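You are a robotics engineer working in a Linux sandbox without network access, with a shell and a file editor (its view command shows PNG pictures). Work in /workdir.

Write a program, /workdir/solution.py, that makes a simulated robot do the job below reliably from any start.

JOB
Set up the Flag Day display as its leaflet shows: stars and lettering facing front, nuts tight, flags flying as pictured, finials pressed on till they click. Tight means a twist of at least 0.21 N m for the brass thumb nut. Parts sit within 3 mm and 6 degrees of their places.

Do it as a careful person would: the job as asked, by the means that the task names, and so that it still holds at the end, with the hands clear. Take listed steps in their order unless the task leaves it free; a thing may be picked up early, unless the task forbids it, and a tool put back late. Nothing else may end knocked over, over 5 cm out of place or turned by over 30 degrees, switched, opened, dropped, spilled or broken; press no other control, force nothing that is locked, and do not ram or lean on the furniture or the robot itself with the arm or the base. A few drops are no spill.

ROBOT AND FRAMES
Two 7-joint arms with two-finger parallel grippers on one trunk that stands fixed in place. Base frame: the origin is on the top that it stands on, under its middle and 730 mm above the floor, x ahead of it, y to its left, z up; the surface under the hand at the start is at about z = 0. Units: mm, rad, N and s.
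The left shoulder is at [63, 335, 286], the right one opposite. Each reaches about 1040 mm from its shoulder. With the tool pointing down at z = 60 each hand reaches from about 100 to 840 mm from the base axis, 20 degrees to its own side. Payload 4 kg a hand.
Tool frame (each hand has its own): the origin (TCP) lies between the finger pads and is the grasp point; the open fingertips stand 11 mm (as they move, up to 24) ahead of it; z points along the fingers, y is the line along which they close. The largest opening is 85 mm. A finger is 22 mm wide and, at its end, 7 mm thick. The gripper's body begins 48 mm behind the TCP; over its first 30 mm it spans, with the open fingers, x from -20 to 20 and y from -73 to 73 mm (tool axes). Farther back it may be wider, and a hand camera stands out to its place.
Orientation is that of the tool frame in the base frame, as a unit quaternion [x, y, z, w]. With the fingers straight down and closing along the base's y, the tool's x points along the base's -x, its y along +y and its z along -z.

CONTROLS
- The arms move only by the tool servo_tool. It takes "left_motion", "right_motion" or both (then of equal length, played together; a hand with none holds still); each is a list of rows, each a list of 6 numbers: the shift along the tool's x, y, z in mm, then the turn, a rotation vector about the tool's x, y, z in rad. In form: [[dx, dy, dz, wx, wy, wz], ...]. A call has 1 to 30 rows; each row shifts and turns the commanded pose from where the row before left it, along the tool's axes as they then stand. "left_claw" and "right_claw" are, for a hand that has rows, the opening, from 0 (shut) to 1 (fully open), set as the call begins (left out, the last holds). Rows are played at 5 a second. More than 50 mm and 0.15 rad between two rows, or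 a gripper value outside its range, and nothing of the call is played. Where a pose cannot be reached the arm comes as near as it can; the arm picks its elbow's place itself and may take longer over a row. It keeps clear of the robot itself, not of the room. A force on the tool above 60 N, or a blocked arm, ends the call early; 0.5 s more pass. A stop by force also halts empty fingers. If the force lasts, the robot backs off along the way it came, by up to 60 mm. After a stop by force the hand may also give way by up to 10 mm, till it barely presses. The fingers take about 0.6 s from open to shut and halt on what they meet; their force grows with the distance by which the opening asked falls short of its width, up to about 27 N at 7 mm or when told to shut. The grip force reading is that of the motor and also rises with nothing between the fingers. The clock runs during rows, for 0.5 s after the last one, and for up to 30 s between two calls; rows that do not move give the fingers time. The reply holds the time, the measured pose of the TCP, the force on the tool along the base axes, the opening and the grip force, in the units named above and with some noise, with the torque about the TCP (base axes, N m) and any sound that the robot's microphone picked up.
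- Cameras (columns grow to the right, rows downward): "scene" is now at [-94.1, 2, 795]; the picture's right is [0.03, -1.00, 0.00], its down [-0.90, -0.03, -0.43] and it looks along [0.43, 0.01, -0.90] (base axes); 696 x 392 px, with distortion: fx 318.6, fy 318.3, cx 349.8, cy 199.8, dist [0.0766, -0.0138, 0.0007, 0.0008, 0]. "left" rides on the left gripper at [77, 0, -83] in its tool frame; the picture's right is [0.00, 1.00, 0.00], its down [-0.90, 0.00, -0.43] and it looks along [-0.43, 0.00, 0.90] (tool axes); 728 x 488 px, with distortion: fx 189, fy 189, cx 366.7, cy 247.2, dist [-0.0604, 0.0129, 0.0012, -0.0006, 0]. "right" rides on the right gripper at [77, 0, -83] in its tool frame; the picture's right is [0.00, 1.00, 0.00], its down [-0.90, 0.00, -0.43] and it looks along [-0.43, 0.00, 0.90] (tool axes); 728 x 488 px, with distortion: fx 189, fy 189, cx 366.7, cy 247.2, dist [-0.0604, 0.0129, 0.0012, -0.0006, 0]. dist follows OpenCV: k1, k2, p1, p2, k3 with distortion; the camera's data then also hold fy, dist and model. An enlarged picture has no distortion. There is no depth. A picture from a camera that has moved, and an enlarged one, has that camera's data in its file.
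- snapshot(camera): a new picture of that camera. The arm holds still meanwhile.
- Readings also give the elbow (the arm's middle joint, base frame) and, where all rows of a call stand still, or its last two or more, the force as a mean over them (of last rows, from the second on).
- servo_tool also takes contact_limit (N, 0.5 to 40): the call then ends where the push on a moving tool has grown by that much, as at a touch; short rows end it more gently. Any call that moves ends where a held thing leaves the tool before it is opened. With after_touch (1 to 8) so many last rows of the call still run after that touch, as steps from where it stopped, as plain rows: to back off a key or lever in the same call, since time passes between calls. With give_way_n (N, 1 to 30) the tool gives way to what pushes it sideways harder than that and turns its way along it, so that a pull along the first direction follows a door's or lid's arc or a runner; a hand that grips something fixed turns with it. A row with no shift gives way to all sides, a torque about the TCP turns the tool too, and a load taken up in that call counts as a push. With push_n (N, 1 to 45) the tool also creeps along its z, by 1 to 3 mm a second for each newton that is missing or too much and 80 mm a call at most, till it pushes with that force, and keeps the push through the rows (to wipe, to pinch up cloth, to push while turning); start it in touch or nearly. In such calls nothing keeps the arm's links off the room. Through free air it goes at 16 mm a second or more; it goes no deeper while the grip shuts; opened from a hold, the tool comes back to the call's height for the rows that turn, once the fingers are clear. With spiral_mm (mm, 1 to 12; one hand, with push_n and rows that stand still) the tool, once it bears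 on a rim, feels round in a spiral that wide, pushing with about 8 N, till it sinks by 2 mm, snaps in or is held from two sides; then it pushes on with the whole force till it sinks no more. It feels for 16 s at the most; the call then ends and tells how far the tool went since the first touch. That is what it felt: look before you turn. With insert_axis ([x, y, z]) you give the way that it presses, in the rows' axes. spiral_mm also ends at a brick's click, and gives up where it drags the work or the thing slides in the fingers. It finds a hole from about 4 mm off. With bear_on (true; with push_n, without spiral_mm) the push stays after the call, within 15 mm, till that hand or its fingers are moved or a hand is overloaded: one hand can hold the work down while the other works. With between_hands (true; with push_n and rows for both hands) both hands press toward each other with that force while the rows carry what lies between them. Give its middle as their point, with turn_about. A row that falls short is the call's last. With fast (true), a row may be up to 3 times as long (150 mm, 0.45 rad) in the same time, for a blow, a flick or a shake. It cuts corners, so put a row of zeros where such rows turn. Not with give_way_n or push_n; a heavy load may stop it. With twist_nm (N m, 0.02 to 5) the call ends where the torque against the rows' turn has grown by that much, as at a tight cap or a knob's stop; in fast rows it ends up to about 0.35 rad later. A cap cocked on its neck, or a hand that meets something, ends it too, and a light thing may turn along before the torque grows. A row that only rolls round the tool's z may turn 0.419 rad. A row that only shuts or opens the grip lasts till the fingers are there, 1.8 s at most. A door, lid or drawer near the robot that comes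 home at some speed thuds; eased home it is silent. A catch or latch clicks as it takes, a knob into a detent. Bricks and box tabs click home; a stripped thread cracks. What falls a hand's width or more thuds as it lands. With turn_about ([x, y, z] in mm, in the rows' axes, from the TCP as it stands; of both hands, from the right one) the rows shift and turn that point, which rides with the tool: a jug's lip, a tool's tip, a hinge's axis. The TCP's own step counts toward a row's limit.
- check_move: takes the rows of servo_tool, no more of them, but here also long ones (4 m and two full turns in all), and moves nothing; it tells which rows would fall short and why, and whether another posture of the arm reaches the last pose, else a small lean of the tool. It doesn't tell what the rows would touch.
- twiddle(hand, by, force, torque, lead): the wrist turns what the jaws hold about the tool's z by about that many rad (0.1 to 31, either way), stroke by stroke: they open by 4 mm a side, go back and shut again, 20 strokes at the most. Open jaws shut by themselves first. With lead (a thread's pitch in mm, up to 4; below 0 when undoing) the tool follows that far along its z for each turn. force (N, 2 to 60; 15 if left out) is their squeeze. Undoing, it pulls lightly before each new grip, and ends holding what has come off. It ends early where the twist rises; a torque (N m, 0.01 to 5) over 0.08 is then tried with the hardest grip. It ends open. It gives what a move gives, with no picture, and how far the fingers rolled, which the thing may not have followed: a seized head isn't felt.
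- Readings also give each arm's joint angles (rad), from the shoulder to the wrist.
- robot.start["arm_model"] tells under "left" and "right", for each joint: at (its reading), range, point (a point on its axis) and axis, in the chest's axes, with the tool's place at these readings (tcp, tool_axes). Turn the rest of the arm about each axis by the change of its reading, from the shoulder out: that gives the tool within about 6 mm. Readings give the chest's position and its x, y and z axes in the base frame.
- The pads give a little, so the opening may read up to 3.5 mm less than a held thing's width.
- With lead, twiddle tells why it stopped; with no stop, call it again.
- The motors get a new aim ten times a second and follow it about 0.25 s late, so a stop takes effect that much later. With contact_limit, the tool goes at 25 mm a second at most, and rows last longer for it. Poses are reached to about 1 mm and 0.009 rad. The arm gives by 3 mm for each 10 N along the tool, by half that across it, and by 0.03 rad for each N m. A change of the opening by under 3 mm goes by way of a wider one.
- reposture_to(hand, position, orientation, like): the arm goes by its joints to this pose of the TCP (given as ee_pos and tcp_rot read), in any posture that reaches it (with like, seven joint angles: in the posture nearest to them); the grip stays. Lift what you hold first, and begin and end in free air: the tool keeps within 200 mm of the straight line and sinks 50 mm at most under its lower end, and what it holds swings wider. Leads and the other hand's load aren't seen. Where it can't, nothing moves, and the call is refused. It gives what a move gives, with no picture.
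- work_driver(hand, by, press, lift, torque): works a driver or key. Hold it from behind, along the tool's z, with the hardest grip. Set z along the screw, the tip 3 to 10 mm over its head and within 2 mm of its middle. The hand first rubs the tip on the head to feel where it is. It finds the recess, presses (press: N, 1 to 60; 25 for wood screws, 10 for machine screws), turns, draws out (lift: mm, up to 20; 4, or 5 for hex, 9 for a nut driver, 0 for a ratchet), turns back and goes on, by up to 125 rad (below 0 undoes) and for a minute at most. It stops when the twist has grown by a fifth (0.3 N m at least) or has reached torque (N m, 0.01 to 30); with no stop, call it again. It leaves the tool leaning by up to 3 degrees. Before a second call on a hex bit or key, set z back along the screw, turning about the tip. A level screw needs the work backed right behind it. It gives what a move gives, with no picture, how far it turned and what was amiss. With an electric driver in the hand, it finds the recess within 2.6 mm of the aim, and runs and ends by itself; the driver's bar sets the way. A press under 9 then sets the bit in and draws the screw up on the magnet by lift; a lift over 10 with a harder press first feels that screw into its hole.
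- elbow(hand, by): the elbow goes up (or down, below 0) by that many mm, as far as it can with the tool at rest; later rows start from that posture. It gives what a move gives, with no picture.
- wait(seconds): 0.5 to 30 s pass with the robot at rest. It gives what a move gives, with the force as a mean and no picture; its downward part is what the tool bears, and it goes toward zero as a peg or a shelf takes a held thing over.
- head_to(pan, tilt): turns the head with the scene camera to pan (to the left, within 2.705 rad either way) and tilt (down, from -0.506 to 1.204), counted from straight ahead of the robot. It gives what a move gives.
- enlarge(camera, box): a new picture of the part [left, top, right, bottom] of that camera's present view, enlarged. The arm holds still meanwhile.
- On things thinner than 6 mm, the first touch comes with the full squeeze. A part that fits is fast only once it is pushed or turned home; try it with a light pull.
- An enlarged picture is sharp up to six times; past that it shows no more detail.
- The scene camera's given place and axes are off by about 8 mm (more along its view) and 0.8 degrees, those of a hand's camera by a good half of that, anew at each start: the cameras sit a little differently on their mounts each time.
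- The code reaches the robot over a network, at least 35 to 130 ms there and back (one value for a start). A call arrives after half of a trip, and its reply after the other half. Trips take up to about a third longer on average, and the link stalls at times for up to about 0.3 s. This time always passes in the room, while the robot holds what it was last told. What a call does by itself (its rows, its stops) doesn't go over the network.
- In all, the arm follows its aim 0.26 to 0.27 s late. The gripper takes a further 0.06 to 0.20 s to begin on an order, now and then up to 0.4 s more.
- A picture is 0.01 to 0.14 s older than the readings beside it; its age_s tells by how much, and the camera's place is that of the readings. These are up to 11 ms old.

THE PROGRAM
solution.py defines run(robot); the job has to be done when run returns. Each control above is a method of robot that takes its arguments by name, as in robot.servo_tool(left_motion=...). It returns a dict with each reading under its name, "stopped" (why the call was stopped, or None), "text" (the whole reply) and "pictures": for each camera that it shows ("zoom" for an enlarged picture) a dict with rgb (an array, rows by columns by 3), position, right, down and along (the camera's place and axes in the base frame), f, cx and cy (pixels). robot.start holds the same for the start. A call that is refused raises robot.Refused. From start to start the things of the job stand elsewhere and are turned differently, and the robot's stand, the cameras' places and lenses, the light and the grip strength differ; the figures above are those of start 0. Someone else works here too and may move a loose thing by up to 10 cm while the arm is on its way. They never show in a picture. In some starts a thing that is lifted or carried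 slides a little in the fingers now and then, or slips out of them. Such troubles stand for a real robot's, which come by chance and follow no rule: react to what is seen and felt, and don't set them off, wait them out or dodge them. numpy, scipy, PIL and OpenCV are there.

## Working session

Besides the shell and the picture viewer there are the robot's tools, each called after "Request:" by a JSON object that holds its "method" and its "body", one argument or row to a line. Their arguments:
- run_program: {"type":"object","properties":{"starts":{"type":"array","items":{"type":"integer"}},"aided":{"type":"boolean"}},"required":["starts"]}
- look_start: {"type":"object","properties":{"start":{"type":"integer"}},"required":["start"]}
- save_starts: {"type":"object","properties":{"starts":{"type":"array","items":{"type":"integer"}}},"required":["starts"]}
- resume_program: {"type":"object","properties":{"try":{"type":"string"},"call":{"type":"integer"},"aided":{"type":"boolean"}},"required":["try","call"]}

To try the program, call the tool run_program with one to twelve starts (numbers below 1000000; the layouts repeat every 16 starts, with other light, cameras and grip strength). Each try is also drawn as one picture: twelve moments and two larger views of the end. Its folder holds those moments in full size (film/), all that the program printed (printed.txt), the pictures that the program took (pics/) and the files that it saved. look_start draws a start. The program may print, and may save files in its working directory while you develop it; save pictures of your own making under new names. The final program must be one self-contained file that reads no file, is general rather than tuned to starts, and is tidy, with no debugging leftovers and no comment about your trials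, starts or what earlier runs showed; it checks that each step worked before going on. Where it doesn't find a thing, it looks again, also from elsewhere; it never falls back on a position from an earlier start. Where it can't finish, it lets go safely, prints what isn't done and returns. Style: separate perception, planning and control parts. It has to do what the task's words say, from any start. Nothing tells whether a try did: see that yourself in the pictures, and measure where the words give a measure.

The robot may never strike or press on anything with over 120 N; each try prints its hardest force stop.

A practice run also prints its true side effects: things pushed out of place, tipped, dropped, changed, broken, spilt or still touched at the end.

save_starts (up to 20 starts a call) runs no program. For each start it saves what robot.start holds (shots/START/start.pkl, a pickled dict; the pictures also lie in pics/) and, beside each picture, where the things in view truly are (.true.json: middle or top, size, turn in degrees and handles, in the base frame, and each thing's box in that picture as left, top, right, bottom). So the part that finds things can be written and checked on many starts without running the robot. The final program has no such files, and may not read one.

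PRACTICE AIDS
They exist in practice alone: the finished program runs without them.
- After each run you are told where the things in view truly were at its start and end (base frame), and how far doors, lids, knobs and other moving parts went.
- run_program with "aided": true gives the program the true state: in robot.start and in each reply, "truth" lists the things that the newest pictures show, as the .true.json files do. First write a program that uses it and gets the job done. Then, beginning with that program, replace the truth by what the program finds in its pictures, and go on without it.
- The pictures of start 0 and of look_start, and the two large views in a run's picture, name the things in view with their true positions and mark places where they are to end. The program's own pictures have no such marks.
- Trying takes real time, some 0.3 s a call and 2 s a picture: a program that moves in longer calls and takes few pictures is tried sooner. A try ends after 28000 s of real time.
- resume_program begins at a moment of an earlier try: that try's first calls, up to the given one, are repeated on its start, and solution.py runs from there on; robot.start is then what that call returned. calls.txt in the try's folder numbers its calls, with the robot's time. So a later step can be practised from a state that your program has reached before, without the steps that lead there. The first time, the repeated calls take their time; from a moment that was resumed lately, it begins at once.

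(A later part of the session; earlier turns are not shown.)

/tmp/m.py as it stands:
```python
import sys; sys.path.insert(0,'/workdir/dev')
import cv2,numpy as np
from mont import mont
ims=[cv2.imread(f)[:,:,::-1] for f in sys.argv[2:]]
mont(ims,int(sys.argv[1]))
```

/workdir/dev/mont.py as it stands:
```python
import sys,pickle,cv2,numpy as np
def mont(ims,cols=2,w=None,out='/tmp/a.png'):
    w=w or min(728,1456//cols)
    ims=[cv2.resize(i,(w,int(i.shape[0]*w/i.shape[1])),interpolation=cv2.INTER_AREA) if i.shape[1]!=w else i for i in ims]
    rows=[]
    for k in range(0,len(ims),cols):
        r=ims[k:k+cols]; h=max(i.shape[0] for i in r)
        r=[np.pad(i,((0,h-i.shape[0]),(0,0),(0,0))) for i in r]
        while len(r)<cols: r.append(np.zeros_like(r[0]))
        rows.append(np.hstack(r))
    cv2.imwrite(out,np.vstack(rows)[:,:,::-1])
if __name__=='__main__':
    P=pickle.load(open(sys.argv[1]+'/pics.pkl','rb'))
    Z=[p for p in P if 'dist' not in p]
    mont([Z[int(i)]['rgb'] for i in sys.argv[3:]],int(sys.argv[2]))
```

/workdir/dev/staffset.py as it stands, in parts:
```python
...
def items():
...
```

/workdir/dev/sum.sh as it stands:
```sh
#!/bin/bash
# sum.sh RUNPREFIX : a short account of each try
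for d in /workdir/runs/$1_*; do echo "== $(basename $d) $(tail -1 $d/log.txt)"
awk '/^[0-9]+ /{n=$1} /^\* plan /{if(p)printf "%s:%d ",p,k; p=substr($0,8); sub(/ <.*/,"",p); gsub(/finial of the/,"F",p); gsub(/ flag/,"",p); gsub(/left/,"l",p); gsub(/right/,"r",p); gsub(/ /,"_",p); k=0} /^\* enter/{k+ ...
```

```bash
cd /workdir/dev; ./sum.sh 053 | cut -c1-260; cat ../runs/053_start*/printed.txt | head
```

```text
== 053_start149 END real 1584 s
plinth_r_0.36:1 arch_r_0.07:1 l_nut_r_0.07:1 r_nut_r_0.11:1 plaque_r_1.05:1 white_r_0.07:1 l_blue_r_0.19:1 r_blue_l_0.61:1 r_red_l_0.83:1 l_red_l_0.26:1 F_l_blue_l_0.02:1 F_white_l_0.07:1 F_r_blue_l_0.13:1 F_l_red_l_0.03:1 t-1.00 t-1.50 t-3.50 t1.50 t3.00 t-0.
== 053_start150 END real 1548 s
plinth_r_0.34:1 arch_l_0.53:2 r_nut_l_0.07:2 l_nut_r_0.32:1 plaque_r_1.17:1 white_r_0.06:1 l_blue_r_0.23:1 r_blue_l_0.52:1 r_red_l_0.90:1 l_red_r_1.87:1 F_r_red_r_0.55:1 F_l_blue_r_0.70:1 F_r_blue_r_0.07:1 F_white_r_0.33:1 t1.00 t-1.50 t-7.50 t4.00 t5.00 t0.50
== 053_start151 END real 1655 s
plinth_r_0.43:1 arch_r_0.17:1 l_nut_r_0.12:4 r_nut_r_0.16:1 plaque_r_1.06:1 white_r_0.12:1 r_blue_r_0.29:1 l_blue_r_0.14:1 r_red_r_0.46:1 l_red_r_0.25:1 
 !336[F_r_red_r_0.41] * sb: something is in the way of the finial of the right red flag 
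 !342[F_r_red_r_0.41] REFUSED 
 !354[F_r_red_r_0.41] * sb: something is in the way of the finial of the right red flag F_r_red_r_0.41:5 F_r_blue_r_0.18:4 F_white_r_0.07:2 
 !420[F_l_red_l_0.28] REFUSED F_l_red_l_0.28:3 t0.01 t1.00 t-6.00 t-5.00 t3.50 t0.01 t1.00 t0.00 t-0.50 t-0.00 F_l_blue_l_0.15:1
== 053_start152 END real 1522 s
plinth_r_0.36:1 arch_r_0.14:1 l_nut_r_0.09:1 r_nut_r_0.09:1 plaque_r_1.05:1 white_r_0.07:1 l_blue_r_0.16:1 r_blue_l_0.61:1 r_red_l_0.92:1 l_red_l_0.79:1 F_l_red_l_0.19:1 F_l_blue_l_0.01:1 F_r_blue_l_0.15:1 F_white_l_0.06:1 t2.01 t0.50 t-6.00 t7.00 t4.00 t-0.99
== 053_start153 END real 1486 s
plinth_r_0.37:1 arch_r_0.09:1 l_nut_r_0.13:2 r_nut_r_0.19:15 plaque_r_1.09:1 white_r_0.07:1 l_blue_r_0.15:1 r_blue_l_0.61:1 r_red_l_1.24:2 l_red_l_0.36:1 F_l_red_l_0.08:2 F_l_blue_l_0.03:1 
 !387[F_r_blue_l_0.15] * sb: something is in the way of the finial of the right blue flag F_r_blue_l_0.15:2 F_white_l_0.07:1 t-1.50 t0.00 t-5.00 t4.50 t5.00 t-1.50 t-0.50 t-0.50 t1.00 t0.00 F_r_red_r_0.45:1
== 053_start154 END real 1864 s

 !84[plinth_r_0.36] * sb: the plinth does not go in 
 !204[plinth_r_0.36] * SETBACK the plinth cannot be seated plinth_r_0.36:96 plinth_r_0.36:1 arch_r_0.05:1 l_nut_r_0.08:2 r_nut_r_0.10:1 plaque_r_1.04:1 white_r_0.07:1 l_blue_r_0.15:1 r_blue_l_0.63:1 l_red_l_0.42:1 
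 !473[r_red_r_1.34] REFUSED r_red_r_1.34:1 F_r_red_r_0.23:1 F_l_blue_r_0.12:1 F_r_blue_r_0.01:1 F_white_r_0.08:1 t-2.50 t2.00 t-4.00 t1.00 t2.50 t-0.50 t-0.04 t0.00 t1.00 t1.00 F_l_red_l_0.40:1
== 053_start155 END real 1461 s
plinth_r_0.35:1 arch_r_0.14:1 l_nut_r_0.17:1 r_nut_r_0.08:1 plaque_r_1.05:1 white_r_0.13:1 r_blue_r_0.31:1 l_blue_r_0.12:1 l_red_r_0.37:1 
 !315[r_red_l_1.00] REFUSED r_red_l_1.00:1 F_r_red_l_0.10:1 F_l_blue_l_0.18:1 F_r_blue_l_0.09:1 F_white_l_0.02:1 t-0.50 t0.50 t-4.50 t3.50 t1.50 t-1.00 t0.00 t0.50 t0.50 t1.50 F_l_red_r_0.37:1
== 053_start156 END real 1541 s
plinth_r_0.52:1 arch_r_0.09:1 l_nut_r_0.10:1 r_nut_r_0.11:1 plaque_r_1.05:1 white_r_0.07:1 l_blue_r_0.12:1 r_blue_l_0.62:1 r_red_l_0.68:1 
 !317[l_red_l_0.41] REFUSED l_red_l_0.41:1 F_l_red_l_0.18:1 F_l_blue_l_0.01:2 F_r_blue_l_0.19:1 F_white_l_0.04:1 t2.50 t-2.50 t-5.00 t1.50 t2.00 t0.50 t1.50 t-0.50 t1.00 t0.50 F_r_red_r_0.38:1
== 053_start157 END real 1490 s

 !40[plinth_r_0.40] * SETBACK the part for the plinth is not where it was plinth_r_0.40:0 plinth_r_0.34:1 arch_r_0.09:1 l_nut_r_0.07:2 r_nut_r_0.33:3 plaque_r_1.03:1 white_r_0.09:1 r_blue_r_0.53:1 l_blue_r_0.13:1 r_red_r_0.90:1 l_red_r_0.25:1 F_r_red_r_0.59:1 
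 !415[F_white_l_0.19] REFUSED t-0.50 t-1.00 t-4.50 t-0.50 t1.00 t0.00 t-1.00 t-0.50 t-0.50 t1.50 F_white_l_0.19:1
== 053_start158 END real 1620 s
plinth_r_0.36:1 
 !72[arch_r_0.11] * sb: the right arm did not get across: stopped (right hand): the held thing left the tool; 
 !72[arch_r_0.11] * SETBACK the right arm did not get across: stopped (right hand): the held thing left the tool; the commanded  arch_r_0.11:0 arch_r_0.26:1 l_nut_r_0.11:1 r_nut_l_0.32:1 plaque_l_1.23:1 white_r_0.32:1 l_blue_r_0.17:1 r_blue_l_0.64:1 r_red_l_1.
== 053_start159 END real 2244 s
plinth_r_0.35:1 arch_l_0.62:1 l_nut_l_0.10:1 r_nut_l_0.11:1 
 !203[plaque_l_1.03] * SETBACK the left arm was stopped: stopped in row 6 (left hand): the held thing left the tool; the commanded  plaque_l_1.03:0 
 !253[plaque_l_1.16] * sb: the plaque does not settle in its slot plaque_l_1.16:3 white_l_0.30:1 r_blue_l_0.69:1 l_blue_l_0.24:1 r_red_l_1.46:1 l_red_l_0.82:1 F_l_red_l_0.24:1 F_r_red_l_0.67:1 F_l_blue_l_0.03:1 
 !451[F_r_blue_l_0.46] * sb: something is in the way of the finial of the right blue flag F_r_blue_l_0.46:3 
 !505[F_white_l_0.09] * sb: the finial of the white flag does not go onto the staff 
 !567[F_white_l_0.09] * SETBACK the finial of the white flag cannot be seated 
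 !568[F_white_l_0.09] REFUSED F_white_l_0.09:4 
 !580[F_white_l_0.10] * SETBACK the part for the finial of the white flag is not where it was F_white_l_0.10:0 
 !601[F_white_l_0.87] 601 servo  8r[127.64 -49.86 -133.16] l t1394 p[204.1 -26.1 235.7] F[-0.8 -0.3 -0.1] w0.1 g29  heard=thud 
 !602[F_white_l_0.87] * sb: the left arm did not get across: stopped (left hand): the held thing left the tool; t 
 !602[F_white_l_0.87] * SETBACK the left arm did not get across: stopped (left hand): the held thing left the tool; the commanded po F_white_l_0.87:0 
 !621[F_white_l_1.03] * SETBACK the fingers missed the part for the finial of the white flag F_white_l_1.03:0 t-3.00 t-1.00 t-6.50 t10.50 t-9.00 t-2.50 t4.00 t-1.49 t-7.50 t1.51 t-2.49 t3.00 t-0.99 t-1.50 t1.51 F_white_l_1.24:1
== 053_start160 END real 1523 s
plinth_r_0.36:1 arch_r_0.06:1 l_nut_r_0.08:1 r_nut_r_0.12:1 plaque_r_1.07:1 white_r_0.08:1 r_blue_r_0.63:1 l_blue_r_0.25:1 r_red_r_1.24:1 l_red_r_0.67:1 F_r_red_r_0.49:1 F_l_blue_r_0.11:1 F_r_blue_r_0.01:1 F_white_r_0.08:1 t4.00 t0.50 t-2.00 t3.00 t8.01 t-8.00
```

```bash
cd /workdir/dev; cat ev.sh; W=170 ./ev.sh 053_start159 440 640 | grep -v 'enlar\|^# ' | grep '^\*\|REFUSED\|heard' | cut -c1-190 | head -120
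```

```text
#!/bin/bash
# ev.sh RUN FROM TO [pattern] : events between two call numbers
awk -v a=$2 -v b=$3 '/^[0-9]+ /{n=$1} n>=a && n<=b && (/^\* |truth|heard|REFUSED/) {print n, $0}' /workdir/runs/$1/log.txt | grep -E "${4:-.}" | grep -v "^[0-9]* \* examined @" | sed -E 's/ sd \[[^]]*\]//; s/ +/ /g; s/ mr \[[^]]*\]//; s/([0-9]{2}\.[0-9])[0-9]/\1/g' | cut -c1-${W:-170}
473 473 servo {lim: 14.0} 6r[1.0 0.01 3.35] l t1055 p[303.5 -118.4 228.6] F[-0.1 -5.2 12.3] w15.7 g37 heard=snap
568 REFUSED reposture_to left from [0.59, -0.04, 0.0, 2.0, -0.75, 0.78, 1.2] to [1.6, 0.66, 0.0, 1.61, 0.52, 1.48, -2.61] at [201.9, -22.2, 195.1] it found no way there; 
601 601 servo 8r[127.6 -49.8 -133.1] l t1394 p[204.1 -26.1 235.7] F[-0.8 -0.3 -0.1] w0.1 g29 heard=thud
```

```bash
cd /workdir/dev; W=150 ./ev.sh 053_start159 440 665 '\* ' | sed 's/\* //' | head -130
```

```text
441 pick finial of the right blue flag <236.0 123.1 0.00 | 0.00 0.00 60.0> fit[sup 0.98/0.95 n 95 v [-0.98 -0.19 0. ]] @o074
448 in hand <0.53 0.09 -0.15 | 0.31 1.13 -0.00> fit[sup 0.90/0.87 n 133 v [0.79 0.02 0.01]] @o075
449 base [-0.23, 3.72, -0.05] fit[sup 0.98/0.97 n 122 v [-0.14 -0.01 0. ]] @o076
451 enter [0.0, 0.0] <0.75 0.17 24.6 | 0.01 0.14 0.18>
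451 setback while seating: something is in the way of the finial of the right blue flag
456 in hand <-0.11 0.05 0.01 | -0.03 -0.16 -0.00> fit[sup 0.95/0.90 n 141 v [-0.14 0.05 -0.01]] @o077
457 base [0.45, 2.16, -0.02] fit[sup 0.71/0.56 n 34 v [0.28 0.14 0. ]] @o078
459 enter [0.0, 0.0] <-0.97 0.59 19.9 | 0.30 -0.49 0.11>
459 setback while seating: something is in the way of the finial of the right blue flag
465 display <-0.13 0.40 -0.00 | 0.00 0.00 0.05> fit[sup 0.93/0.90 n 209 v [0.04 0.45 0. ]] @o079
468 in hand <-0.20 -0.06 -0.11 | -0.15 0.70 -0.00> fit[sup 0.89/0.87 n 131 v [-0.04 -0.02 -0. ]] @o080
469 base [0.42, 3.31, -0.04] fit[sup 0.99/0.97 n 100 v [-0.07 -0.14 0. ]] @o081
471 enter [0.0, 0.0] <0.13 0.25 4.09 | -0.02 -0.32 -0.04>
472 pressed 11.0 <1.06 0.22 -0.20 | -0.24 -0.57 -0.13>
473 pressed 14.0 <0.34 0.33 -1.14 | -0.37 -0.66 -0.02>
475 plan finial of the white flag left 0.09 <-0.00 0.00 27.3 | 180.0 0.00 180.0> <325.3 -36.8 233.7 | -0.24 1.99 -93.3>
480 pick finial of the white flag <210.4 -14.4 0.00 | 0.00 0.00 45.0> fit[sup 0.89/0.85 n 78 v [-0.06 0.09 0. ]] @o082
487 in hand <7.87 0.57 -7.34 | 0.06 -27.9 -0.01> fit[sup 0.74/0.65 n 64 v [ 2.09 0.55 -1.81]] @o083
491 in hand <2.74 -1.14 -4.67 | -0.10 -2.22 -0.01> fit[sup 0.82/0.65 n 68 v [-5.24 -1.09 -1.14]] @o084
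492 base [2.69, 3.96, -0.07] fit[sup 0.26/0.00 n 5 v [-0.03 0.2 0. ]] @o085
497 display <-0.17 0.38 0.00 | 0.00 0.00 0.07> fit[sup 0.91/0.82 n 204 v [0.38 0.18 0. ]] @o086
500 in hand <0.19 -0.23 0.00 | -0.42 -0.41 0.00> fit[sup 0.71/0.47 n 60 v [ 0.01 -0.05 -0. ]] @o087
501 base [-0.09, 0.09, -0.0] fit[sup 0.00/0.00 n 0 v [0. 0. 0.]] @o088
503 enter [0.0, 0.0] <0.05 0.22 4.32 | -0.24 0.00 -0.12>
504 pressed 11.0 <0.71 0.05 -4.79 | -0.29 0.11 -0.11>
505 pressed 14.0 <-0.33 0.37 -5.13 | 0.23 0.37 -0.19>
505 setback while seating: the finial of the white flag does not go onto the staff
510 in hand <3.76 0.19 1.71 | -0.42 -12.6 -0.13> fit[sup 0.90/0.67 n 76 v [ 4.18 0.37 -4.31]] @o089
511 base [-0.09, 0.09, -0.0] fit[sup 0.00/0.00 n 0 v [0. 0. 0.]] @o090
516 display <-0.17 0.42 -0.00 | 0.00 0.00 0.04> fit[sup 0.94/0.86 n 205 v [-0.13 0.32 0. ]] @o091
519 in hand <1.14 -0.06 -0.01 | -0.36 -0.11 -0.01> fit[sup 0.87/0.72 n 74 v [ 1.09 0.09 -0.01]] @o092
520 base [-0.09, 0.09, -0.0] fit[sup 0.00/0.00 n 0 v [0. 0. 0.]] @o093
522 enter [0.0, 0.0] <0.21 -0.12 5.74 | -0.02 0.20 -0.13>
523 pressed 11.0 <-0.40 0.65 -2.94 | -0.11 0.26 -0.10>
524 pressed 14.0 <-0.89 -0.39 -3.18 | -0.40 0.48 -0.08>
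524 setback while seating: the finial of the white flag does not go onto the staff
530 display <-0.07 0.27 -0.00 | 0.00 0.00 0.05> fit[sup 0.93/0.86 n 200 v [-0.71 0.99 0. ]] @o094
533 in hand <0.24 -0.10 -0.01 | -0.20 -0.10 -0.00> fit[sup 0.88/0.76 n 75 v [ 0.2 -0.02 -0.01]] @o095
534 base [-0.09, 0.09, -0.0] fit[sup 0.00/0.00 n 0 v [0. 0. 0.]] @o096
539 display <0.03 0.26 -0.00 | 0.00 0.00 0.07> fit[sup 0.93/0.86 n 205 v [ 0. -0.33 0. ]] @o097
542 in hand <0.04 0.03 -0.01 | -0.20 -0.12 -0.00> fit[sup 0.90/0.68 n 74 v [-0. 0.11 -0.01]] @o098
543 base [-0.09, 0.09, -0.0] fit[sup 0.00/0.00 n 0 v [0. 0. 0.]] @o099
545 enter [0.0, 0.0] <-0.94 0.14 4.84 | 0.06 -0.15 -0.13>
546 pressed 11.0 <-0.82 1.37 -3.07 | 0.28 0.10 -0.08>
547 pressed 14.0 <-1.35 -0.12 -9.04 | 0.08 -0.04 -0.01>
547 setback while seating: the finial of the white flag does not go onto the staff
552 in hand <-0.40 0.01 -0.01 | -0.07 -0.08 -0.01> fit[sup 0.88/0.78 n 72 v [-0.43 0.04 -0.01]] @o100
553 base [-0.09, 0.09, -0.0] fit[sup 0.00/0.00 n 0 v [0. 0. 0.]] @o101
558 display <-0.18 0.38 -0.00 | 0.00 0.00 0.06> fit[sup 0.92/0.85 n 200 v [-0.12 -1.46 0. ]] @o102
561 in hand <0.09 0.00 -0.01 | -0.16 -0.09 -0.01> fit[sup 0.91/0.76 n 73 v [ 0.05 0.07 -0.01]] @o103
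562 base [-0.09, 0.09, -0.0] fit[sup 0.00/0.00 n 0 v [0. 0. 0.]] @o104
564 enter [0.0, 0.0] <0.01 -0.02 5.26 | 0.12 0.15 -0.22>
565 pressed 11.0 <-0.56 -0.12 -4.02 | 0.01 0.19 -0.08>
566 pressed 14.0 <-1.43 -0.03 -4.72 | -0.06 0.61 -0.12>
566 setback while seating: the finial of the white flag does not go onto the staff
567 SETBACK the finial of the white flag cannot be seated
572 in hand <-0.56 0.50 0.01 | -0.08 -0.31 -0.01> fit[sup 0.63/0.36 n 52 v [-0.69 0.53 -0. ]] @o105
575 plan finial of the white flag left 0.10 <-6.30 0.00 28.8 | 180.0 15.0 180.0> <325.3 -36.8 233.7 | -0.24 1.99 -93.3>
580 pick finial of the white flag <210.4 -14.4 0.00 | 0.00 0.00 60.0> fit[sup 0.15/0.00 n 15 v [ 2.44 -1.43 0. ]] @o106
580 SETBACK the part for the finial of the white flag is not where it was
585 seen finial <225.1 -9.95 7.50 | -0.00 88.6 -159.1> fit[sup 0.97/0.91 n 30 v [1.2 0.01 0. ]]
592 examined finial <224.0 -9.14 7.50 | 0.00 88.6 -157.7> fit[sup 0.83/0.66 n 148 v [-0.12 0.31 0. ]] @o107
592 plan finial of the white flag left 0.87 <-23.2 0.00 26.5 | 180.0 45.0 180.0> <325.3 -36.8 233.7 | -0.24 1.99 -93.3>
597 pick finial of the white flag <224.0 -9.14 7.50 | -84.6 74.9 117.4> fit[sup 0.98/0.95 n 108 v [-0.15 -0.71 0. ]] @o109
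602 setback while seating: the left arm did not get across: stopped (left hand): the held thing left the tool; the commanded pose is now the measure
602 SETBACK the left arm did not get across: stopped (left hand): the held thing left the tool; the commanded pose is now the measured one
607 seen finial <225.2 -4.54 7.50 | 0.00 88.6 -160.3> fit[sup 0.81/0.55 n 26 v [-1.29 2.28 0. ]]
614 examined finial <225.3 -5.14 6.97 | -81.4 70.5 117.3> fit[sup 0.91/0.79 n 172 v [-0.01 -0.02 -0.1 ]] @o110
614 plan finial of the white flag left 1.03 <-23.2 0.00 26.5 | 180.0 45.0 180.0> <325.3 -36.8 233.7 | -0.24 1.99 -93.3>
619 pick finial of the white flag <225.3 -5.14 6.97 | -81.4 70.5 117.3> fit[sup 0.97/0.95 n 107 v [-0.16 -0.19 0. ]] @o112
621 SETBACK the fingers missed the part for the finial of the white flag
627 seen finial <222.1 -0.22 7.50 | 0.00 88.6 -159.9> fit[sup 0.81/0.54 n 26 v [-0.17 2.53 0. ]]
634 examined finial <222.0 -0.50 7.50 | -0.00 88.6 -160.3> fit[sup 0.76/0.43 n 141 v [-0.1 -0.28 0. ]] @o113
634 plan finial of the white flag left 1.24 <-20.2 0.00 26.5 | 180.0 45.0 180.0> <325.3 -36.8 233.7 | -0.24 1.99 -93.3>
639 pick finial of the white flag <222.0 -0.50 7.50 | -84.6 74.9 114.8> fit[sup 0.98/0.95 n 110 v [-0.26 -0.77 0. ]] @o115
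646 in hand <-1.18 -0.13 -0.29 | -0.64 1.19 -0.01> fit[sup 0.90/0.79 n 134 v [-0.88 0.03 -0.12]] @o116
647 base [0.14, -3.41, -0.04] fit[sup 0.89/0.79 n 105 v [ 0.2 -0.15 0. ]] @o117
649 enter [0.0, 0.0] <0.33 0.27 4.93 | -0.09 0.17 -0.20>
650 pressed 11.0 <0.03 -0.83 -0.34 | -0.22 -0.16 -0.21>
656 flag fit[sup 0.89/0.50 n 108 v [-0. -0.01 0. ]] fit[sup 0.92/0.80 n 48 v [-0.03 -0.02 0. ] mr [ 2.5 -36.4 0. ] sd [0.29 0.29 0. ]] <-0.04 -0.57 
656 twist left red flag -3.00
```

```bash
cd /workdir/runs/053_start159; python3 /tmp/m.py 4 o082.jpg o083.jpg o084.jpg o085.jpg o087.jpg o088.jpg o089.jpg o092.jpg o105.jpg o106.jpg o109.jpg o116.jpg; sed -n '/^480 /,/^492 /p' log.txt | cut -c1-170
```

```text
480 enlar {'left' 'box': [308 208 430 289]}
* pick finial of the white flag <210.49 -14.49 0.00 | 0.00 0.00 45.00> fit[sup 0.89/0.85 n 78 v [-0.06  0.09  0.  ] mr [0. 0. 0.] sd [0.04 0.05 0.  ]] @o082
481 servo {lim: 6.0} 13r[-0.02 0.1 55.0] l t1071 p[210.5 -14.3 27.6] F[-0.3 0.1 0.2] w28.0 g0 
482 servo {claw: 0.0} 3r0 l t1072 p[210.5 -14.2 27.6] F[0.1 1.1 -0.2] w15.6 g37 
483 servo  3r[0.0 0.0 -14.0] l t1074 p[211.3 -15.6 41.6] F[0.9 0.1 0.0] w15.6 g36 
484 servo  8r[0.32 -1.46 -190.25] l t1076 p[212.4 -15.7 230.8] F[0.0 0.4 0.0] w14.7 g36 
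485 repos  l t1081 p[325.6 -38.8 321.2] F[0.0 0.0 0.3] w14.7 g37 dq0.00 
486 servo  2r[0.83 0.65 29.98] l t1082 p[326.0 -37.7 291.1] F[0.4 0.3 0.3] w14.7 g37 
487 enlar {'left' 'box': [307 251 429 333]}
* in hand <7.87 0.57 -7.34 | 0.06 -27.96 -0.01> fit[sup 0.74/0.65 n 64 v [ 2.09  0.55 -1.81] mr [ 1.  12.  -0.1] sd [0.17 0.07 1.07]] @o083
488 servo  2r[-1.15 -1.74 -29.77] l t1084 p[325.7 -37.6 321.1] F[0.2 0.6 0.4] w14.7 g37 
489 repos  l t1087 p[320.0 -31.3 328.8] F[-0.5 0.1 0.5] w14.7 g37 dq0.03 
490 servo  2r[-13.32 0.69 26.87] l t1088 p[320.2 -30.5 299.6] F[0.5 -0.4 -0.1] w14.7 g37 
491 enlar {'left' 'box': [309 241 430 322]}
* in hand <2.74 -1.14 -4.67 | -0.10 -2.22 -0.01> fit[sup 0.82/0.65 n 68 v [-5.24 -1.09 -1.14] mr [ -1.8 -38.8  -0.3] sd [0.19 0.08 1.01]] @o084
492 enlar {'left' 'box': [301 231 440 324]}
```

View /tmp/a.png

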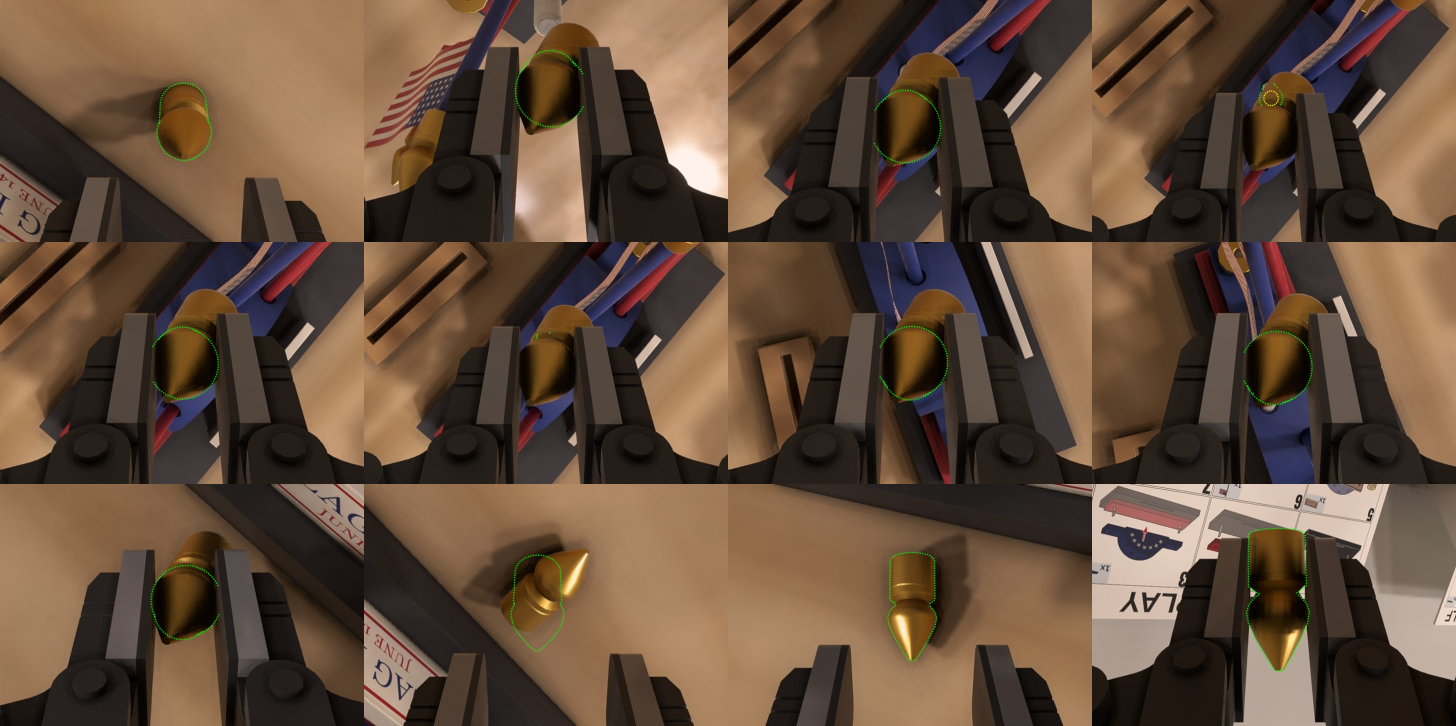

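```bash
cd /workdir/dev; W=150 ./ev.sh 053_start154 30 232 '\* (pick|in hand|base|plan|calib|display|set|SET|inspect)' | sed 's/\* //' | head -50; W=100 ./ev.sh 053_start154 44 60 'enter' | head -12;  W=100 ./ev.sh 053_start154 205 240 'enter|home|down'
```

```text
36 plan plinth right 0.36 <-0.00 0.00 21.2 | 180.0 0.00 180.0> <368.8 -25.7 17.8 | 0.00 0.00 -89.2>
39 pick plinth <355.2 161.4 0.00 | 0.00 0.00 -179.4> fit[sup 0.65/0.00 n 137 v [-0.1 -3.92 0. ]] @o001
46 in hand <12.5 -0.30 -1.52 | -0.56 -0.43 0.13> fit[sup 0.89/0.79 n 131 v [ 1.58 -0.17 4.72]] @o002
48 in hand <7.84 -0.05 1.12 | -0.38 0.07 -0.06> fit[sup 0.85/0.82 n 126 v [-0.17 0.07 0.59]] @o003
50 in hand <3.69 0.00 0.05 | -0.28 -0.13 -0.05> fit[sup 0.86/0.84 n 128 v [3.66 0.07 0.01]] @o004
51 base [-0.32, -0.3, 0.0] fit[sup 1.00/1.00 n 105 v [-0.33 -0.3 0. ]] @o005
56 in hand <1.67 -0.06 0.32 | -0.18 -0.75 -0.05> fit[sup 0.89/0.84 n 132 v [ 1.54 -0.01 0. ]] @o006
57 base [-0.23, -0.41, 0.0] fit[sup 1.00/1.00 n 107 v [-0.25 -0.41 0. ]] @o007
68 in hand <-0.08 -0.04 0.49 | 0.03 -1.08 -0.08> fit[sup 0.90/0.84 n 135 v [-0.27 -0.01 0. ]] @o008
69 base [-0.5, -0.44, 0.0] fit[sup 1.00/1.00 n 106 v [-0.52 -0.44 0. ]] @o009
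84 setback while seating: the plinth does not go in
87 in hand <2.42 -0.00 0.66 | 0.30 -1.47 -0.10> fit[sup 0.87/0.85 n 125 v [ 2.17 -0.01 0.01]] @o010
88 base [-0.21, -0.48, 0.0] fit[sup 1.00/1.00 n 100 v [-0.23 -0.48 0. ]] @o011
93 in hand <3.13 -0.04 0.18 | 0.18 -0.35 -0.05> fit[sup 0.88/0.87 n 122 v [ 3.07 -0.05 0.01]] @o012
94 base [-0.2, -0.4, 0.0] fit[sup 1.00/1.00 n 102 v [-0.22 -0.4 0. ]] @o013
105 in hand <1.40 0.02 0.46 | 0.24 -0.85 -0.03> fit[sup 0.91/0.85 n 128 v [ 1.25 -0.01 0.01]] @o014
106 base [-0.21, -0.46, 0.0] fit[sup 1.00/1.00 n 101 v [-0.22 -0.46 0. ]] @o015
121 setback while seating: the plinth does not go in
128 display <0.16 0.26 0.00 | 0.00 0.00 0.15> fit[sup 0.89/0.67 n 307 v [ 0.26 -0.16 0. ]] @o016
132 in hand <0.70 -0.03 0.16 | 0.16 -0.27 -0.03> fit[sup 0.92/0.88 n 127 v [ 0.65 -0.05 0.01]] @o017
133 base [-0.17, -0.28, 0.0] fit[sup 1.00/1.00 n 100 v [-0.19 -0.28 0. ]] @o018
138 in hand <1.28 0.01 0.11 | 0.15 -0.17 -0.03> fit[sup 0.91/0.84 n 124 v [ 1.25 -0. 0.01]] @o019
139 base [-0.33, -0.56, 0.0] fit[sup 1.00/1.00 n 93 v [-0.34 -0.56 0. ]] @o020
150 in hand <0.33 -0.02 0.19 | 0.11 -0.30 0.02> fit[sup 0.91/0.88 n 125 v [ 0.27 -0.05 0.01]] @o021
151 base [-0.1, -0.38, 0.0] fit[sup 1.00/1.00 n 92 v [-0.11 -0.38 0. ]] @o022
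166 setback while seating: the plinth does not go in
169 in hand <1.05 -0.03 0.09 | -0.18 -0.12 -0.08> fit[sup 0.93/0.90 n 125 v [1.02 0.05 0.02]] @o023
170 base [-0.52, -0.33, 0.0] fit[sup 1.00/1.00 n 92 v [-0.53 -0.33 0. ]] @o024
175 in hand <1.02 0.00 0.07 | -0.21 -0.08 0.02> fit[sup 0.92/0.86 n 124 v [1.01 0.02 0.02]] @o025
176 base [-0.41, -0.64, 0.0] fit[sup 1.00/1.00 n 92 v [-0.42 -0.64 0. ]] @o026
187 in hand <0.01 -0.01 0.19 | -0.18 -0.27 0.03> fit[sup 0.91/0.88 n 123 v [-0.03 0.01 0.02]] @o027
188 base [-0.32, -0.44, 0.0] fit[sup 1.00/1.00 n 91 v [-0.33 -0.44 0. ]] @o028
203 setback while seating: the plinth does not go in
204 SETBACK the plinth cannot be seated
208 in hand <14.4 0.04 0.15 | 0.05 -0.06 -0.06> fit[sup 1.00/1.00 n 115 v [ 7.3 -0.05 8.92]] @o029
210 in hand <0.09 0.05 0.01 | 0.07 0.01 -0.00> fit[sup 1.00/1.00 n 124 v [0.09 0.04 0.02]] @o030
213 plan plinth right 0.36 <0.00 -0.00 21.2 | 180.0 0.00 -0.00> <368.8 -25.7 17.8 | 0.00 0.00 -89.2>
216 pick plinth <355.1 157.5 0.00 | 0.00 0.00 0.18> fit[sup 1.00/1.00 n 210 v [-0.43 -0.4 0. ]] @o031
223 in hand <0.03 0.25 -0.00 | -0.28 0.26 -0.02> fit[sup 0.99/0.99 n 172 v [-0.08 -0.3 -0. ]] @o032
224 base [-0.15, -0.81, 0.0] fit[sup 1.00/1.00 n 64 v [-0.17 -0.81 0. ]] @o033
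231 inspect plinth <368.8 -25.7 17.8 | 0.00 0.00 90.7> fit[sup 0.98/0.88 n 206 v [0. 0.52 0.31]] @o034
231 plan arch right 0.05 <-0.00 0.00 42.0 | 180.0 0.00 180.0> <368.8 -25.7 29.8 | 0.00 0.00 -89.2>
53 * enter [0.0, 0.0] <-0.02 0.93 34.9 | -0.17 -0.09 0.12>
54 * enter [0.01, -0.67] <0.22 -0.51 34.2 | -0.01 -0.26 0.12>
59 * enter [0.0, 0.0] <0.27 -0.32 35.6 | 0.14 -0.36 0.07>
60 * enter [-0.33, 0.56] <-0.88 1.45 35.2 | 0.22 -0.44 -0.10>
226 * enter [0.0, 0.0] <0.41 -0.22 28.0 | 0.13 0.02 -0.19>
226 * down <0.21 -0.11 28.0 | 0.13 0.02 -0.19>
228 * home <-0.28 0.10 0.30 | -0.12 0.26 -0.19>
```

```bash
cd /workdir/runs/053_start154; python3 /tmp/m.py 3 o001.jpg o002.jpg o004.jpg o027.jpg o029.jpg o031.jpg; grep -n 'seen plinth\|^\* plinth' log.txt | cut -c1-150; sed -n '/^37 /,/^46 /p' log.txt | cut -c1-170
```

```text
31:* seen plinth <355.24 161.44 0.00 | 0.00 0.00 0.54> fit[sup 1.00/1.00 n 118 v [-3.86 -0.39  0.  ] mr [0.  0.  9.5] sd [0.15 0.09 0.  ]]
51:* seen plinth <354.71 161.51 0.00 | 0.00 0.00 0.68> fit[sup 0.93/0.83 n 108 v [1.67 1.55 0.  ] mr [ 0.   0.  11.8] sd [0.16 0.11 0.  ]]
67:* plinth <355.24 161.44 0.00 | 0.00 0.00 0.54> 118
37 servo {claw: 0.82} 2r0 r t93 p[266.8 -241.0 317.3] F[-0.5 -0.3 0.0] w70.0 g0 
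38 repos  r t100 p[355.0 161.5 75.5] F[-1.2 -0.1 0.4] w70.0 g0 dq0.00 
39 enlar {'right' 'box': [155 67 584 355]}
* pick plinth <355.24 161.44 0.00 | 0.00 0.00 -179.46> fit[sup 0.65/0.00 n 137 v [-0.1  -3.92  0.  ] mr [ 0.   0.  -6.3] sd [1.06 0.05 0.  ]] @o001
40 servo {lim: 6.0} 13r[-0.1 3.86 55.0] r t104 p[355.5 157.8 20.6] F[0.0 0.2 -0.3] w70.0 g0 
41 servo {claw: 0.0} 3r0 r t105 p[355.4 157.7 20.9] F[-0.3 0.2 0.2] w58.2 g39 
42 servo  3r[0.0 0.0 -14.0] r t106 p[355.4 157.6 34.8] F[-0.3 0.7 -1.5] w58.2 g40 
43 servo  3r[0.3 0.01 -59.6] r t108 p[356.3 157.8 93.8] F[-0.1 0.2 -0.5] w58.2 g40 
44 repos  r t114 p[368.8 -25.7 124.9] F[0.3 1.0 -0.1] w58.2 g40 dq0.02 
45 servo  2r[-0.04 0.02 30.0] r t115 p[368.5 -24.5 95.3] F[0.6 -0.7 -1.1] w58.2 g40 
46 enlar {'right' 'box': [63 0 681 414]}
```

View /tmp/a.png

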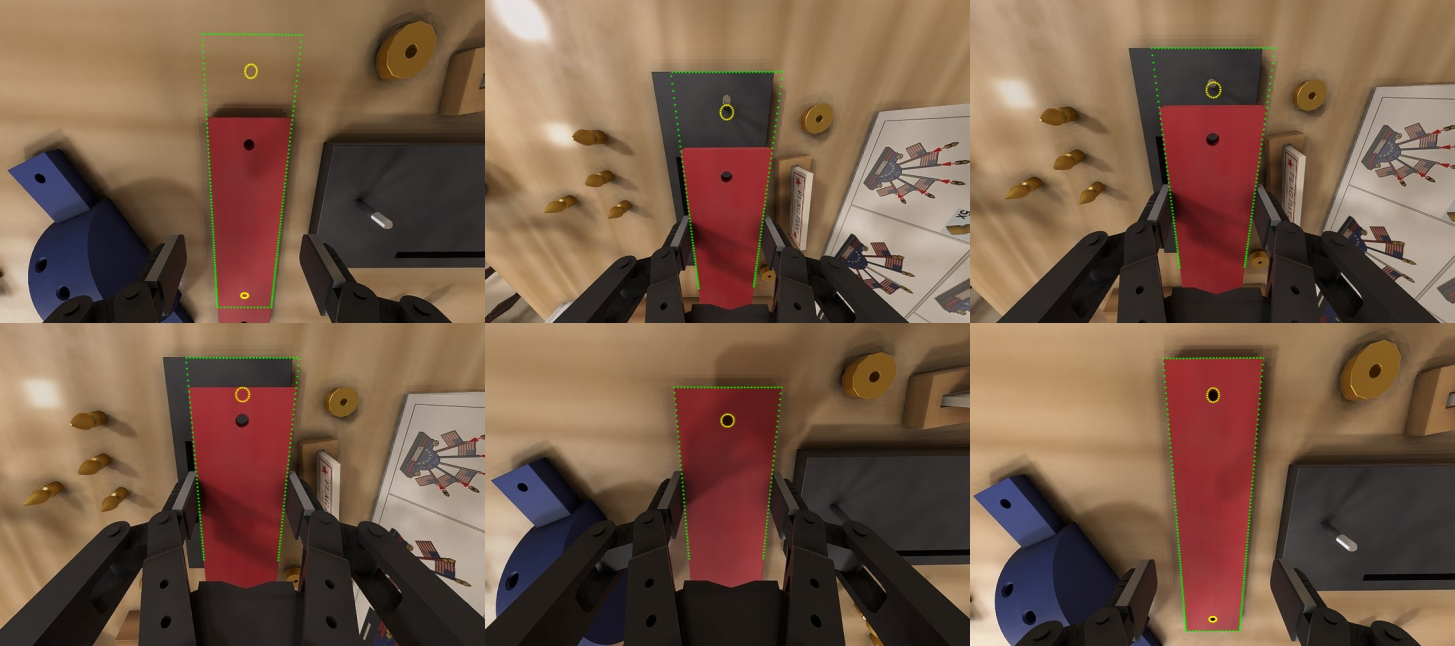

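```bash
cd /workdir/runs; cat > /tmp/picks.py <<'E'
import glob,re,collections
D=collections.defaultdict(list)
for d in sorted(glob.glob('/workdir/runs/0*_start*')):
    run=d.split('/')[-1]
    if int(run[:3]) not in (39,41,50,53): continue
    for l in open(d+'/log.txt'):
        if m:=re.match(r'\* pick (.*?) <.*?fit\[sup ([\d.]+)/([\d.]+) n (\d+) v \[(.*?)\].*@(o\d+)',l):
            k=m[1]; k='finial' if 'finial' in k else 'flag' if 'flag' in k else k.split()[-1]
            D[k].append((float(m[3]),float(m[2]),run[4:].replace('start','')+':'+m[6]))
for k,v in D.items():
    v.sort(); print(k,len(v),'median',v[len(v)//2][:2]); print('   ',' '.join('%.2f/%.2f(%s)'%(s,w,r) for w,s,r in v[:14]))
print(sorted(round(w,1) for w,s,r in D['plaque']))
E
python3 /tmp/picks.py; cd ../dev;  W=130 ./ev.sh 053_start151 325 385 '\* (pick|in hand|base|plan|enter|pressed|set)' | sed 's/\* //' | head -30; W=130 ./ev.sh 053_start153 375 400 '\* (pick|in hand|base|plan|enter|pressed|set)' | sed 's/\* //' | head
```

```text
plinth 52 median (1.0, 1.0)
    0.01/0.00(157:o001) 0.65/0.00(154:o001) 0.75/0.00(137:o001) 0.10/0.05(137:o022) 0.97/0.82(142:o001) 0.98/0.86(156:o001) 0.98/0.90(140:o001) 0.99/0.92(151:o001) 0.99/0.93(141:o001) 0.98/0.95(128:o001) 0.99/0.95(116:o001) 0.99/0.95(124:o001) 0.99/0.96(121:o001) 1.00/0.97(125:o001)
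arch 54 median (1.0, 1.0)
    0.08/0.00(138:o005) 0.52/0.09(117:o007) 0.52/0.09(117:o008) 0.52/0.09(117:o009) 0.52/0.09(117:o010) 0.55/0.09(117:o006) 0.98/0.94(159:o005) 0.99/0.95(149:o005) 1.00/0.95(129:o005) 0.99/0.96(127:o005) 1.00/0.96(122:o005) 1.00/0.96(132:o005) 1.00/0.96(144:o005) 1.00/0.96(154:o035)
nut 103 median (0.94, 0.98)
    0.00/0.00(124:o015) 0.00/0.00(125:o009) 0.78/0.60(143:o021) 0.92/0.64(126:o009) 0.89/0.67(148:o014) 0.92/0.68(124:o009) 0.93/0.73(129:o015) 0.94/0.73(115:o009) 0.93/0.74(139:o009) 0.95/0.74(145:o014) 0.93/0.75(141:o009) 0.94/0.75(136:o009) 0.94/0.77(143:o017) 0.94/0.79(118:o009)
plaque 46 median (0.0, 0.97)
    0.79/0.00(155:o019) 0.85/0.00(131:o019) 0.86/0.00(154:o049) 0.88/0.00(116:o019) 0.88/0.00(123:o019) 0.88/0.00(125:o022) 0.88/0.00(129:o020) 0.88/0.00(146:o019) 0.89/0.00(119:o019) 0.89/0.00(128:o019) 0.90/0.00(121:o020) 0.90/0.00(122:o019) 0.90/0.00(132:o019) 0.92/0.00(114:o019)
flag 225 median (0.9, 0.95)
    0.26/0.00(143:o086) 0.79/0.50(153:o042) 0.89/0.50(145:o038) 0.86/0.55(133:o033) 0.94/0.56(157:o033) 0.80/0.57(113:o039) 0.84/0.67(129:o039) 0.89/0.67(155:o028) 0.91/0.67(127:o044) 0.91/0.67(158:o053) 0.88/0.72(144:o029) 0.77/0.73(116:o048) 0.78/0.73(159:o044) 0.88/0.74(141:o028)
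finial 216 median (0.88, 0.96)
    0.15/0.00(159:o106) 0.94/0.00(119:o048) 0.91/0.25(142:o055) 0.88/0.28(135:o061) 0.90/0.33(156:o049) 0.90/0.41(140:o053) 0.85/0.43(126:o064) 0.86/0.53(119:o057) 0.90/0.53(140:o056) 0.91/0.53(134:o070) 0.87/0.56(147:o051) 0.89/0.56(142:o061) 0.89/0.56(158:o058) 0.90/0.57(129:o061)
[0.0, 0.0, 0.0, 0.0, 0.0, 0.0, 0.0, 0.0, 0.0, 0.0, 0.0, 0.0, 0.0, 0.0, 0.0, 0.0, 0.0, 0.0, 0.0, 0.0, 0.0, 0.0, 0.0, 0.0, 0.0, 0.2, 0.6, 0.6, 0.7, 0.8, 0.8, 0.8, 0.8, 0.9, 0.9, 0.9, 0.9, 0.9, 0.9, 0.9, 0.9, 1.0, 1.0, 1.0, 1.0, 1.0]
326 pick finial of the right red flag <243.1 -481.8 0.00 | 0.00 0.00 75.0> fit[sup 0.98/0.94 n 99 v [-0.53 -0.09 0. ]] @o051
333 in hand <1.06 -0.20 0.04 | -0.69 -0.92 0.00> fit[sup 0.87/0.78 n 131 v [ 0.83 -0.02 -0.06]] @o052
334 base [-0.85, 0.04, -0.0] fit[sup 0.92/0.83 n 119 v [ 0.15 -0.05 0. ]] @o053
336 enter [0.0, 0.0] <-0.35 0.36 25.4 | 0.04 0.11 0.01>
336 setback while seating: something is in the way of the finial of the right red flag
338 in hand <0.22 0.07 -0.03 | 0.09 -0.35 -0.00> fit[sup 0.85/0.70 n 127 v [ 0.13 0.05 -0.07]] @o054
339 base [-1.04, 0.65, -0.0] fit[sup 0.92/0.50 n 119 v [-0.05 -0.55 0. ]] @o055
341 enter [0.0, 0.0] <0.25 -0.48 25.3 | 0.07 0.24 -0.13>
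341 setback while seating: something is in the way of the finial of the right red flag
351 in hand <0.06 0.03 -0.02 | 0.16 -0.39 -0.00> fit[sup 0.86/0.70 n 128 v [-0.04 -0.01 -0.07]] @o057
352 base [-1.03, 0.57, -0.0] fit[sup 0.91/0.83 n 117 v [ 0.26 -0.08 0. ]] @o058
354 enter [0.0, 0.0] <-0.62 -0.13 24.9 | -0.18 0.27 -0.04>
354 setback while seating: something is in the way of the finial of the right red flag
357 in hand <2.56 0.11 -0.64 | 0.09 -3.09 -0.02> fit[sup 0.93/0.88 n 133 v [ 1.76 0.08 -1.05]] @o059
358 base [-1.12, -0.1, -0.0] fit[sup 0.93/0.90 n 119 v [ 0.17 -0.19 0. ]] @o060
360 enter [0.0, 0.0] <-0.25 -0.27 7.89 | -0.22 0.21 0.09>
361 enter [0.52, 0.53] <-0.37 0.12 4.76 | -0.22 0.21 0.09>
362 pressed 11.0 <-0.04 -0.99 -1.62 | -0.41 -0.18 0.08>
363 pressed 14.0 <0.00 -1.21 -3.18 | -0.51 -0.20 0.07>
365 plan finial of the right blue flag right 0.18 <-6.30 0.00 28.8 | 180.0 15.0 180.0> <342.6 -445.2 203.1 | -1.85 23.9 -104.1>
370 pick finial of the right blue flag <287.8 -208.4 0.00 | 0.00 0.00 -105.0> fit[sup 0.99/0.97 n 96 v [-0.53 0.08 0. ]] @o061
377 in hand <0.68 0.12 0.00 | -0.02 -0.71 0.00> fit[sup 0.86/0.00 n 124 v [ 0.53 0.12 -0.01]] @o062
378 base [-0.95, -1.77, -0.01] fit[sup 0.75/0.65 n 51 v [-0. -0.18 0. ]] @o063
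380 enter [0.0, 0.0] <-0.12 0.42 9.43 | 0.23 0.04 -0.16>
381 enter [0.26, -0.61] <-0.39 -1.35 9.51 | 0.23 0.04 -0.16>
383 in hand <-0.02 -0.02 -0.01 | -0.08 0.23 0.00> fit[sup 0.90/0.00 n 130 v [ 0.03 -0.01 -0.01]] @o064
384 base [-0.65, -2.51, -0.02] fit[sup 0.76/0.70 n 52 v [ 0.01 -0.07 0. ]] @o065
377 pick finial of the right blue flag <195.7 -1.21 0.00 | 0.00 0.00 60.0> fit[sup 0.92/0.73 n 87 v [ 0.06 -0.36 0. ]] @o059
384 in hand <0.26 0.12 -0.01 | -0.06 1.08 0.01> fit[sup 0.88/0.79 n 126 v [ 0.5 0.13 -0. ]] @o060
385 base [-0.85, 4.68, -0.08] fit[sup 0.97/0.95 n 116 v [0.44 0.09 0. ]] @o061
387 enter [0.0, 0.0] <1.07 0.13 15.4 | -0.11 -0.10 -0.13>
387 setback while seating: something is in the way of the finial of the right blue flag
392 in hand <-0.01 -0.02 -0.03 | 0.01 0.44 0.01> fit[sup 0.88/0.86 n 127 v [ 0.09 -0.03 -0.02]] @o062
393 base [-1.14, 3.88, -0.06] fit[sup 0.98/0.97 n 124 v [ 0.14 -0.13 0. ]] @o063
395 enter [0.0, 0.0] <-0.39 -0.59 4.92 | 0.03 -0.36 -0.03>
396 pressed 11.0 <-0.70 -1.01 0.25 | -0.10 -0.13 -0.10>
397 pressed 14.0 <0.20 0.93 -0.80 | -0.55 -0.15 -0.17>
```

```bash
cd /workdir/runs; python3 /tmp/m.py 3 053_start151/o052.jpg 053_start151/o053.jpg 053_start151/o060.jpg 053_start153/o060.jpg 053_start153/o061.jpg 053_start159/o076.jpg; grep -h '^\* flag' 053_start151/log.txt | head -5 | sed -E 's/ v \[[^]]*\] mr \[[^]]*\] sd \[[^]]*\]//g'; sed -n '/^334 /,/^342 /p' 053_start151/log.txt | grep '^[0-9]' | cut -c1-150;  grep -h '^\* plan finial of the right' 053_start15[139]/log.txt | cut -c1-150
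```

```text
* flag fit[sup 0.94/0.87 n 126] <-1.20 -0.72 0.00 | 0.13 -0.17 -0.00> 0.97 @o030
* flag fit[sup 0.89/0.78 n 105] <-0.91 -0.42 0.00 | 0.35 0.01 -6.00> 0.96 @o035
* flag fit[sup 0.91/0.86 n 132] <-0.14 0.02 0.00 | -0.05 -0.17 -1.50> 0.96 @o040
* flag fit[sup 0.94/0.86 n 102] <-0.78 -0.01 0.00 | -0.22 -0.09 0.00> 0.94 @o045
* flag fit[sup 0.92/0.88 n 117] <0.40 -0.03 0.00 | -0.64 -0.30 0.00> 0.93 @o050
334 enlar {'right' 'box': [281 175 450 288]}
335 servo {lim: 4.0} 5r[8.76 0.62 14.33] r t755 p[298.9 -526.3 190.1] F[-0.1 -0.8 1.5] w15.7 g26  row 3 (right) TOUCH
336 servo {lim: 3.0} 30r[10.37 0.26 17.88] r t757 p[297.8 -526.1 190.6] F[-0.4 -0.6 -0.2] w15.7 g27  row 6 (right) TOUCH
337 servo  2r[-2.17 -0.8 -4.08] r t758 p[297.2 -529.3 191.6] F[-0.4 0.3 -0.8] w15.7 g26 
338 enlar {'right' 'box': [307 256 429 338]}
339 enlar {'right' 'box': [284 177 452 290]}
340 servo {lim: 4.0} 5r[7.16 0.83 15.18] r t760 p[297.5 -527.3 189.1] F[-0.2 -1.4 1.0] w15.7 g27  row 3 (right) TOUCH
341 servo {lim: 3.0} 29r[9.17 0.53 18.52] r t761 p[299.4 -527.0 190.3] F[-0.4 -1.3 0.2] w15.7 g27  row 6 (right) TOUCH
342 servo  3r[-19.84 43.2 -36.4] r t762 p[302.3 -527.6 251.8] F[0.7 0.3 0.6] w15.7 g27 
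* plan finial of the right red flag right 0.41 <-15.17 0.00 28.59 | 180.00 30.00 180.00> <319.48 -490.65 151.88 | 0.00 46.00 -99.73>
* plan finial of the right blue flag right 0.18 <-6.30 0.00 28.85 | 180.00 15.00 180.00> <342.66 -445.26 203.13 | -1.85 23.93 -104.11>
* plan finial of the right blue flag left 0.15 <-6.30 0.00 28.85 | 180.00 15.00 180.00> <375.66 -107.26 203.13 | 0.15 24.00 -90.67>
* plan finial of the right red flag right 0.45 <3.00 0.00 27.35 | 180.00 0.00 180.00> <359.46 -155.59 151.88 | -2.59 45.94 -94.81>
* plan finial of the right red flag left 0.67 <-18.17 0.00 28.59 | 180.00 30.00 180.00> <298.73 -156.19 151.88 | -1.04 45.99 -89.75>
* plan finial of the right blue flag left 0.46 <-12.30 0.00 28.85 | 180.00 15.00 180.00> <312.45 -107.10 203.13 | -0.29 24.00 -88.85>
```

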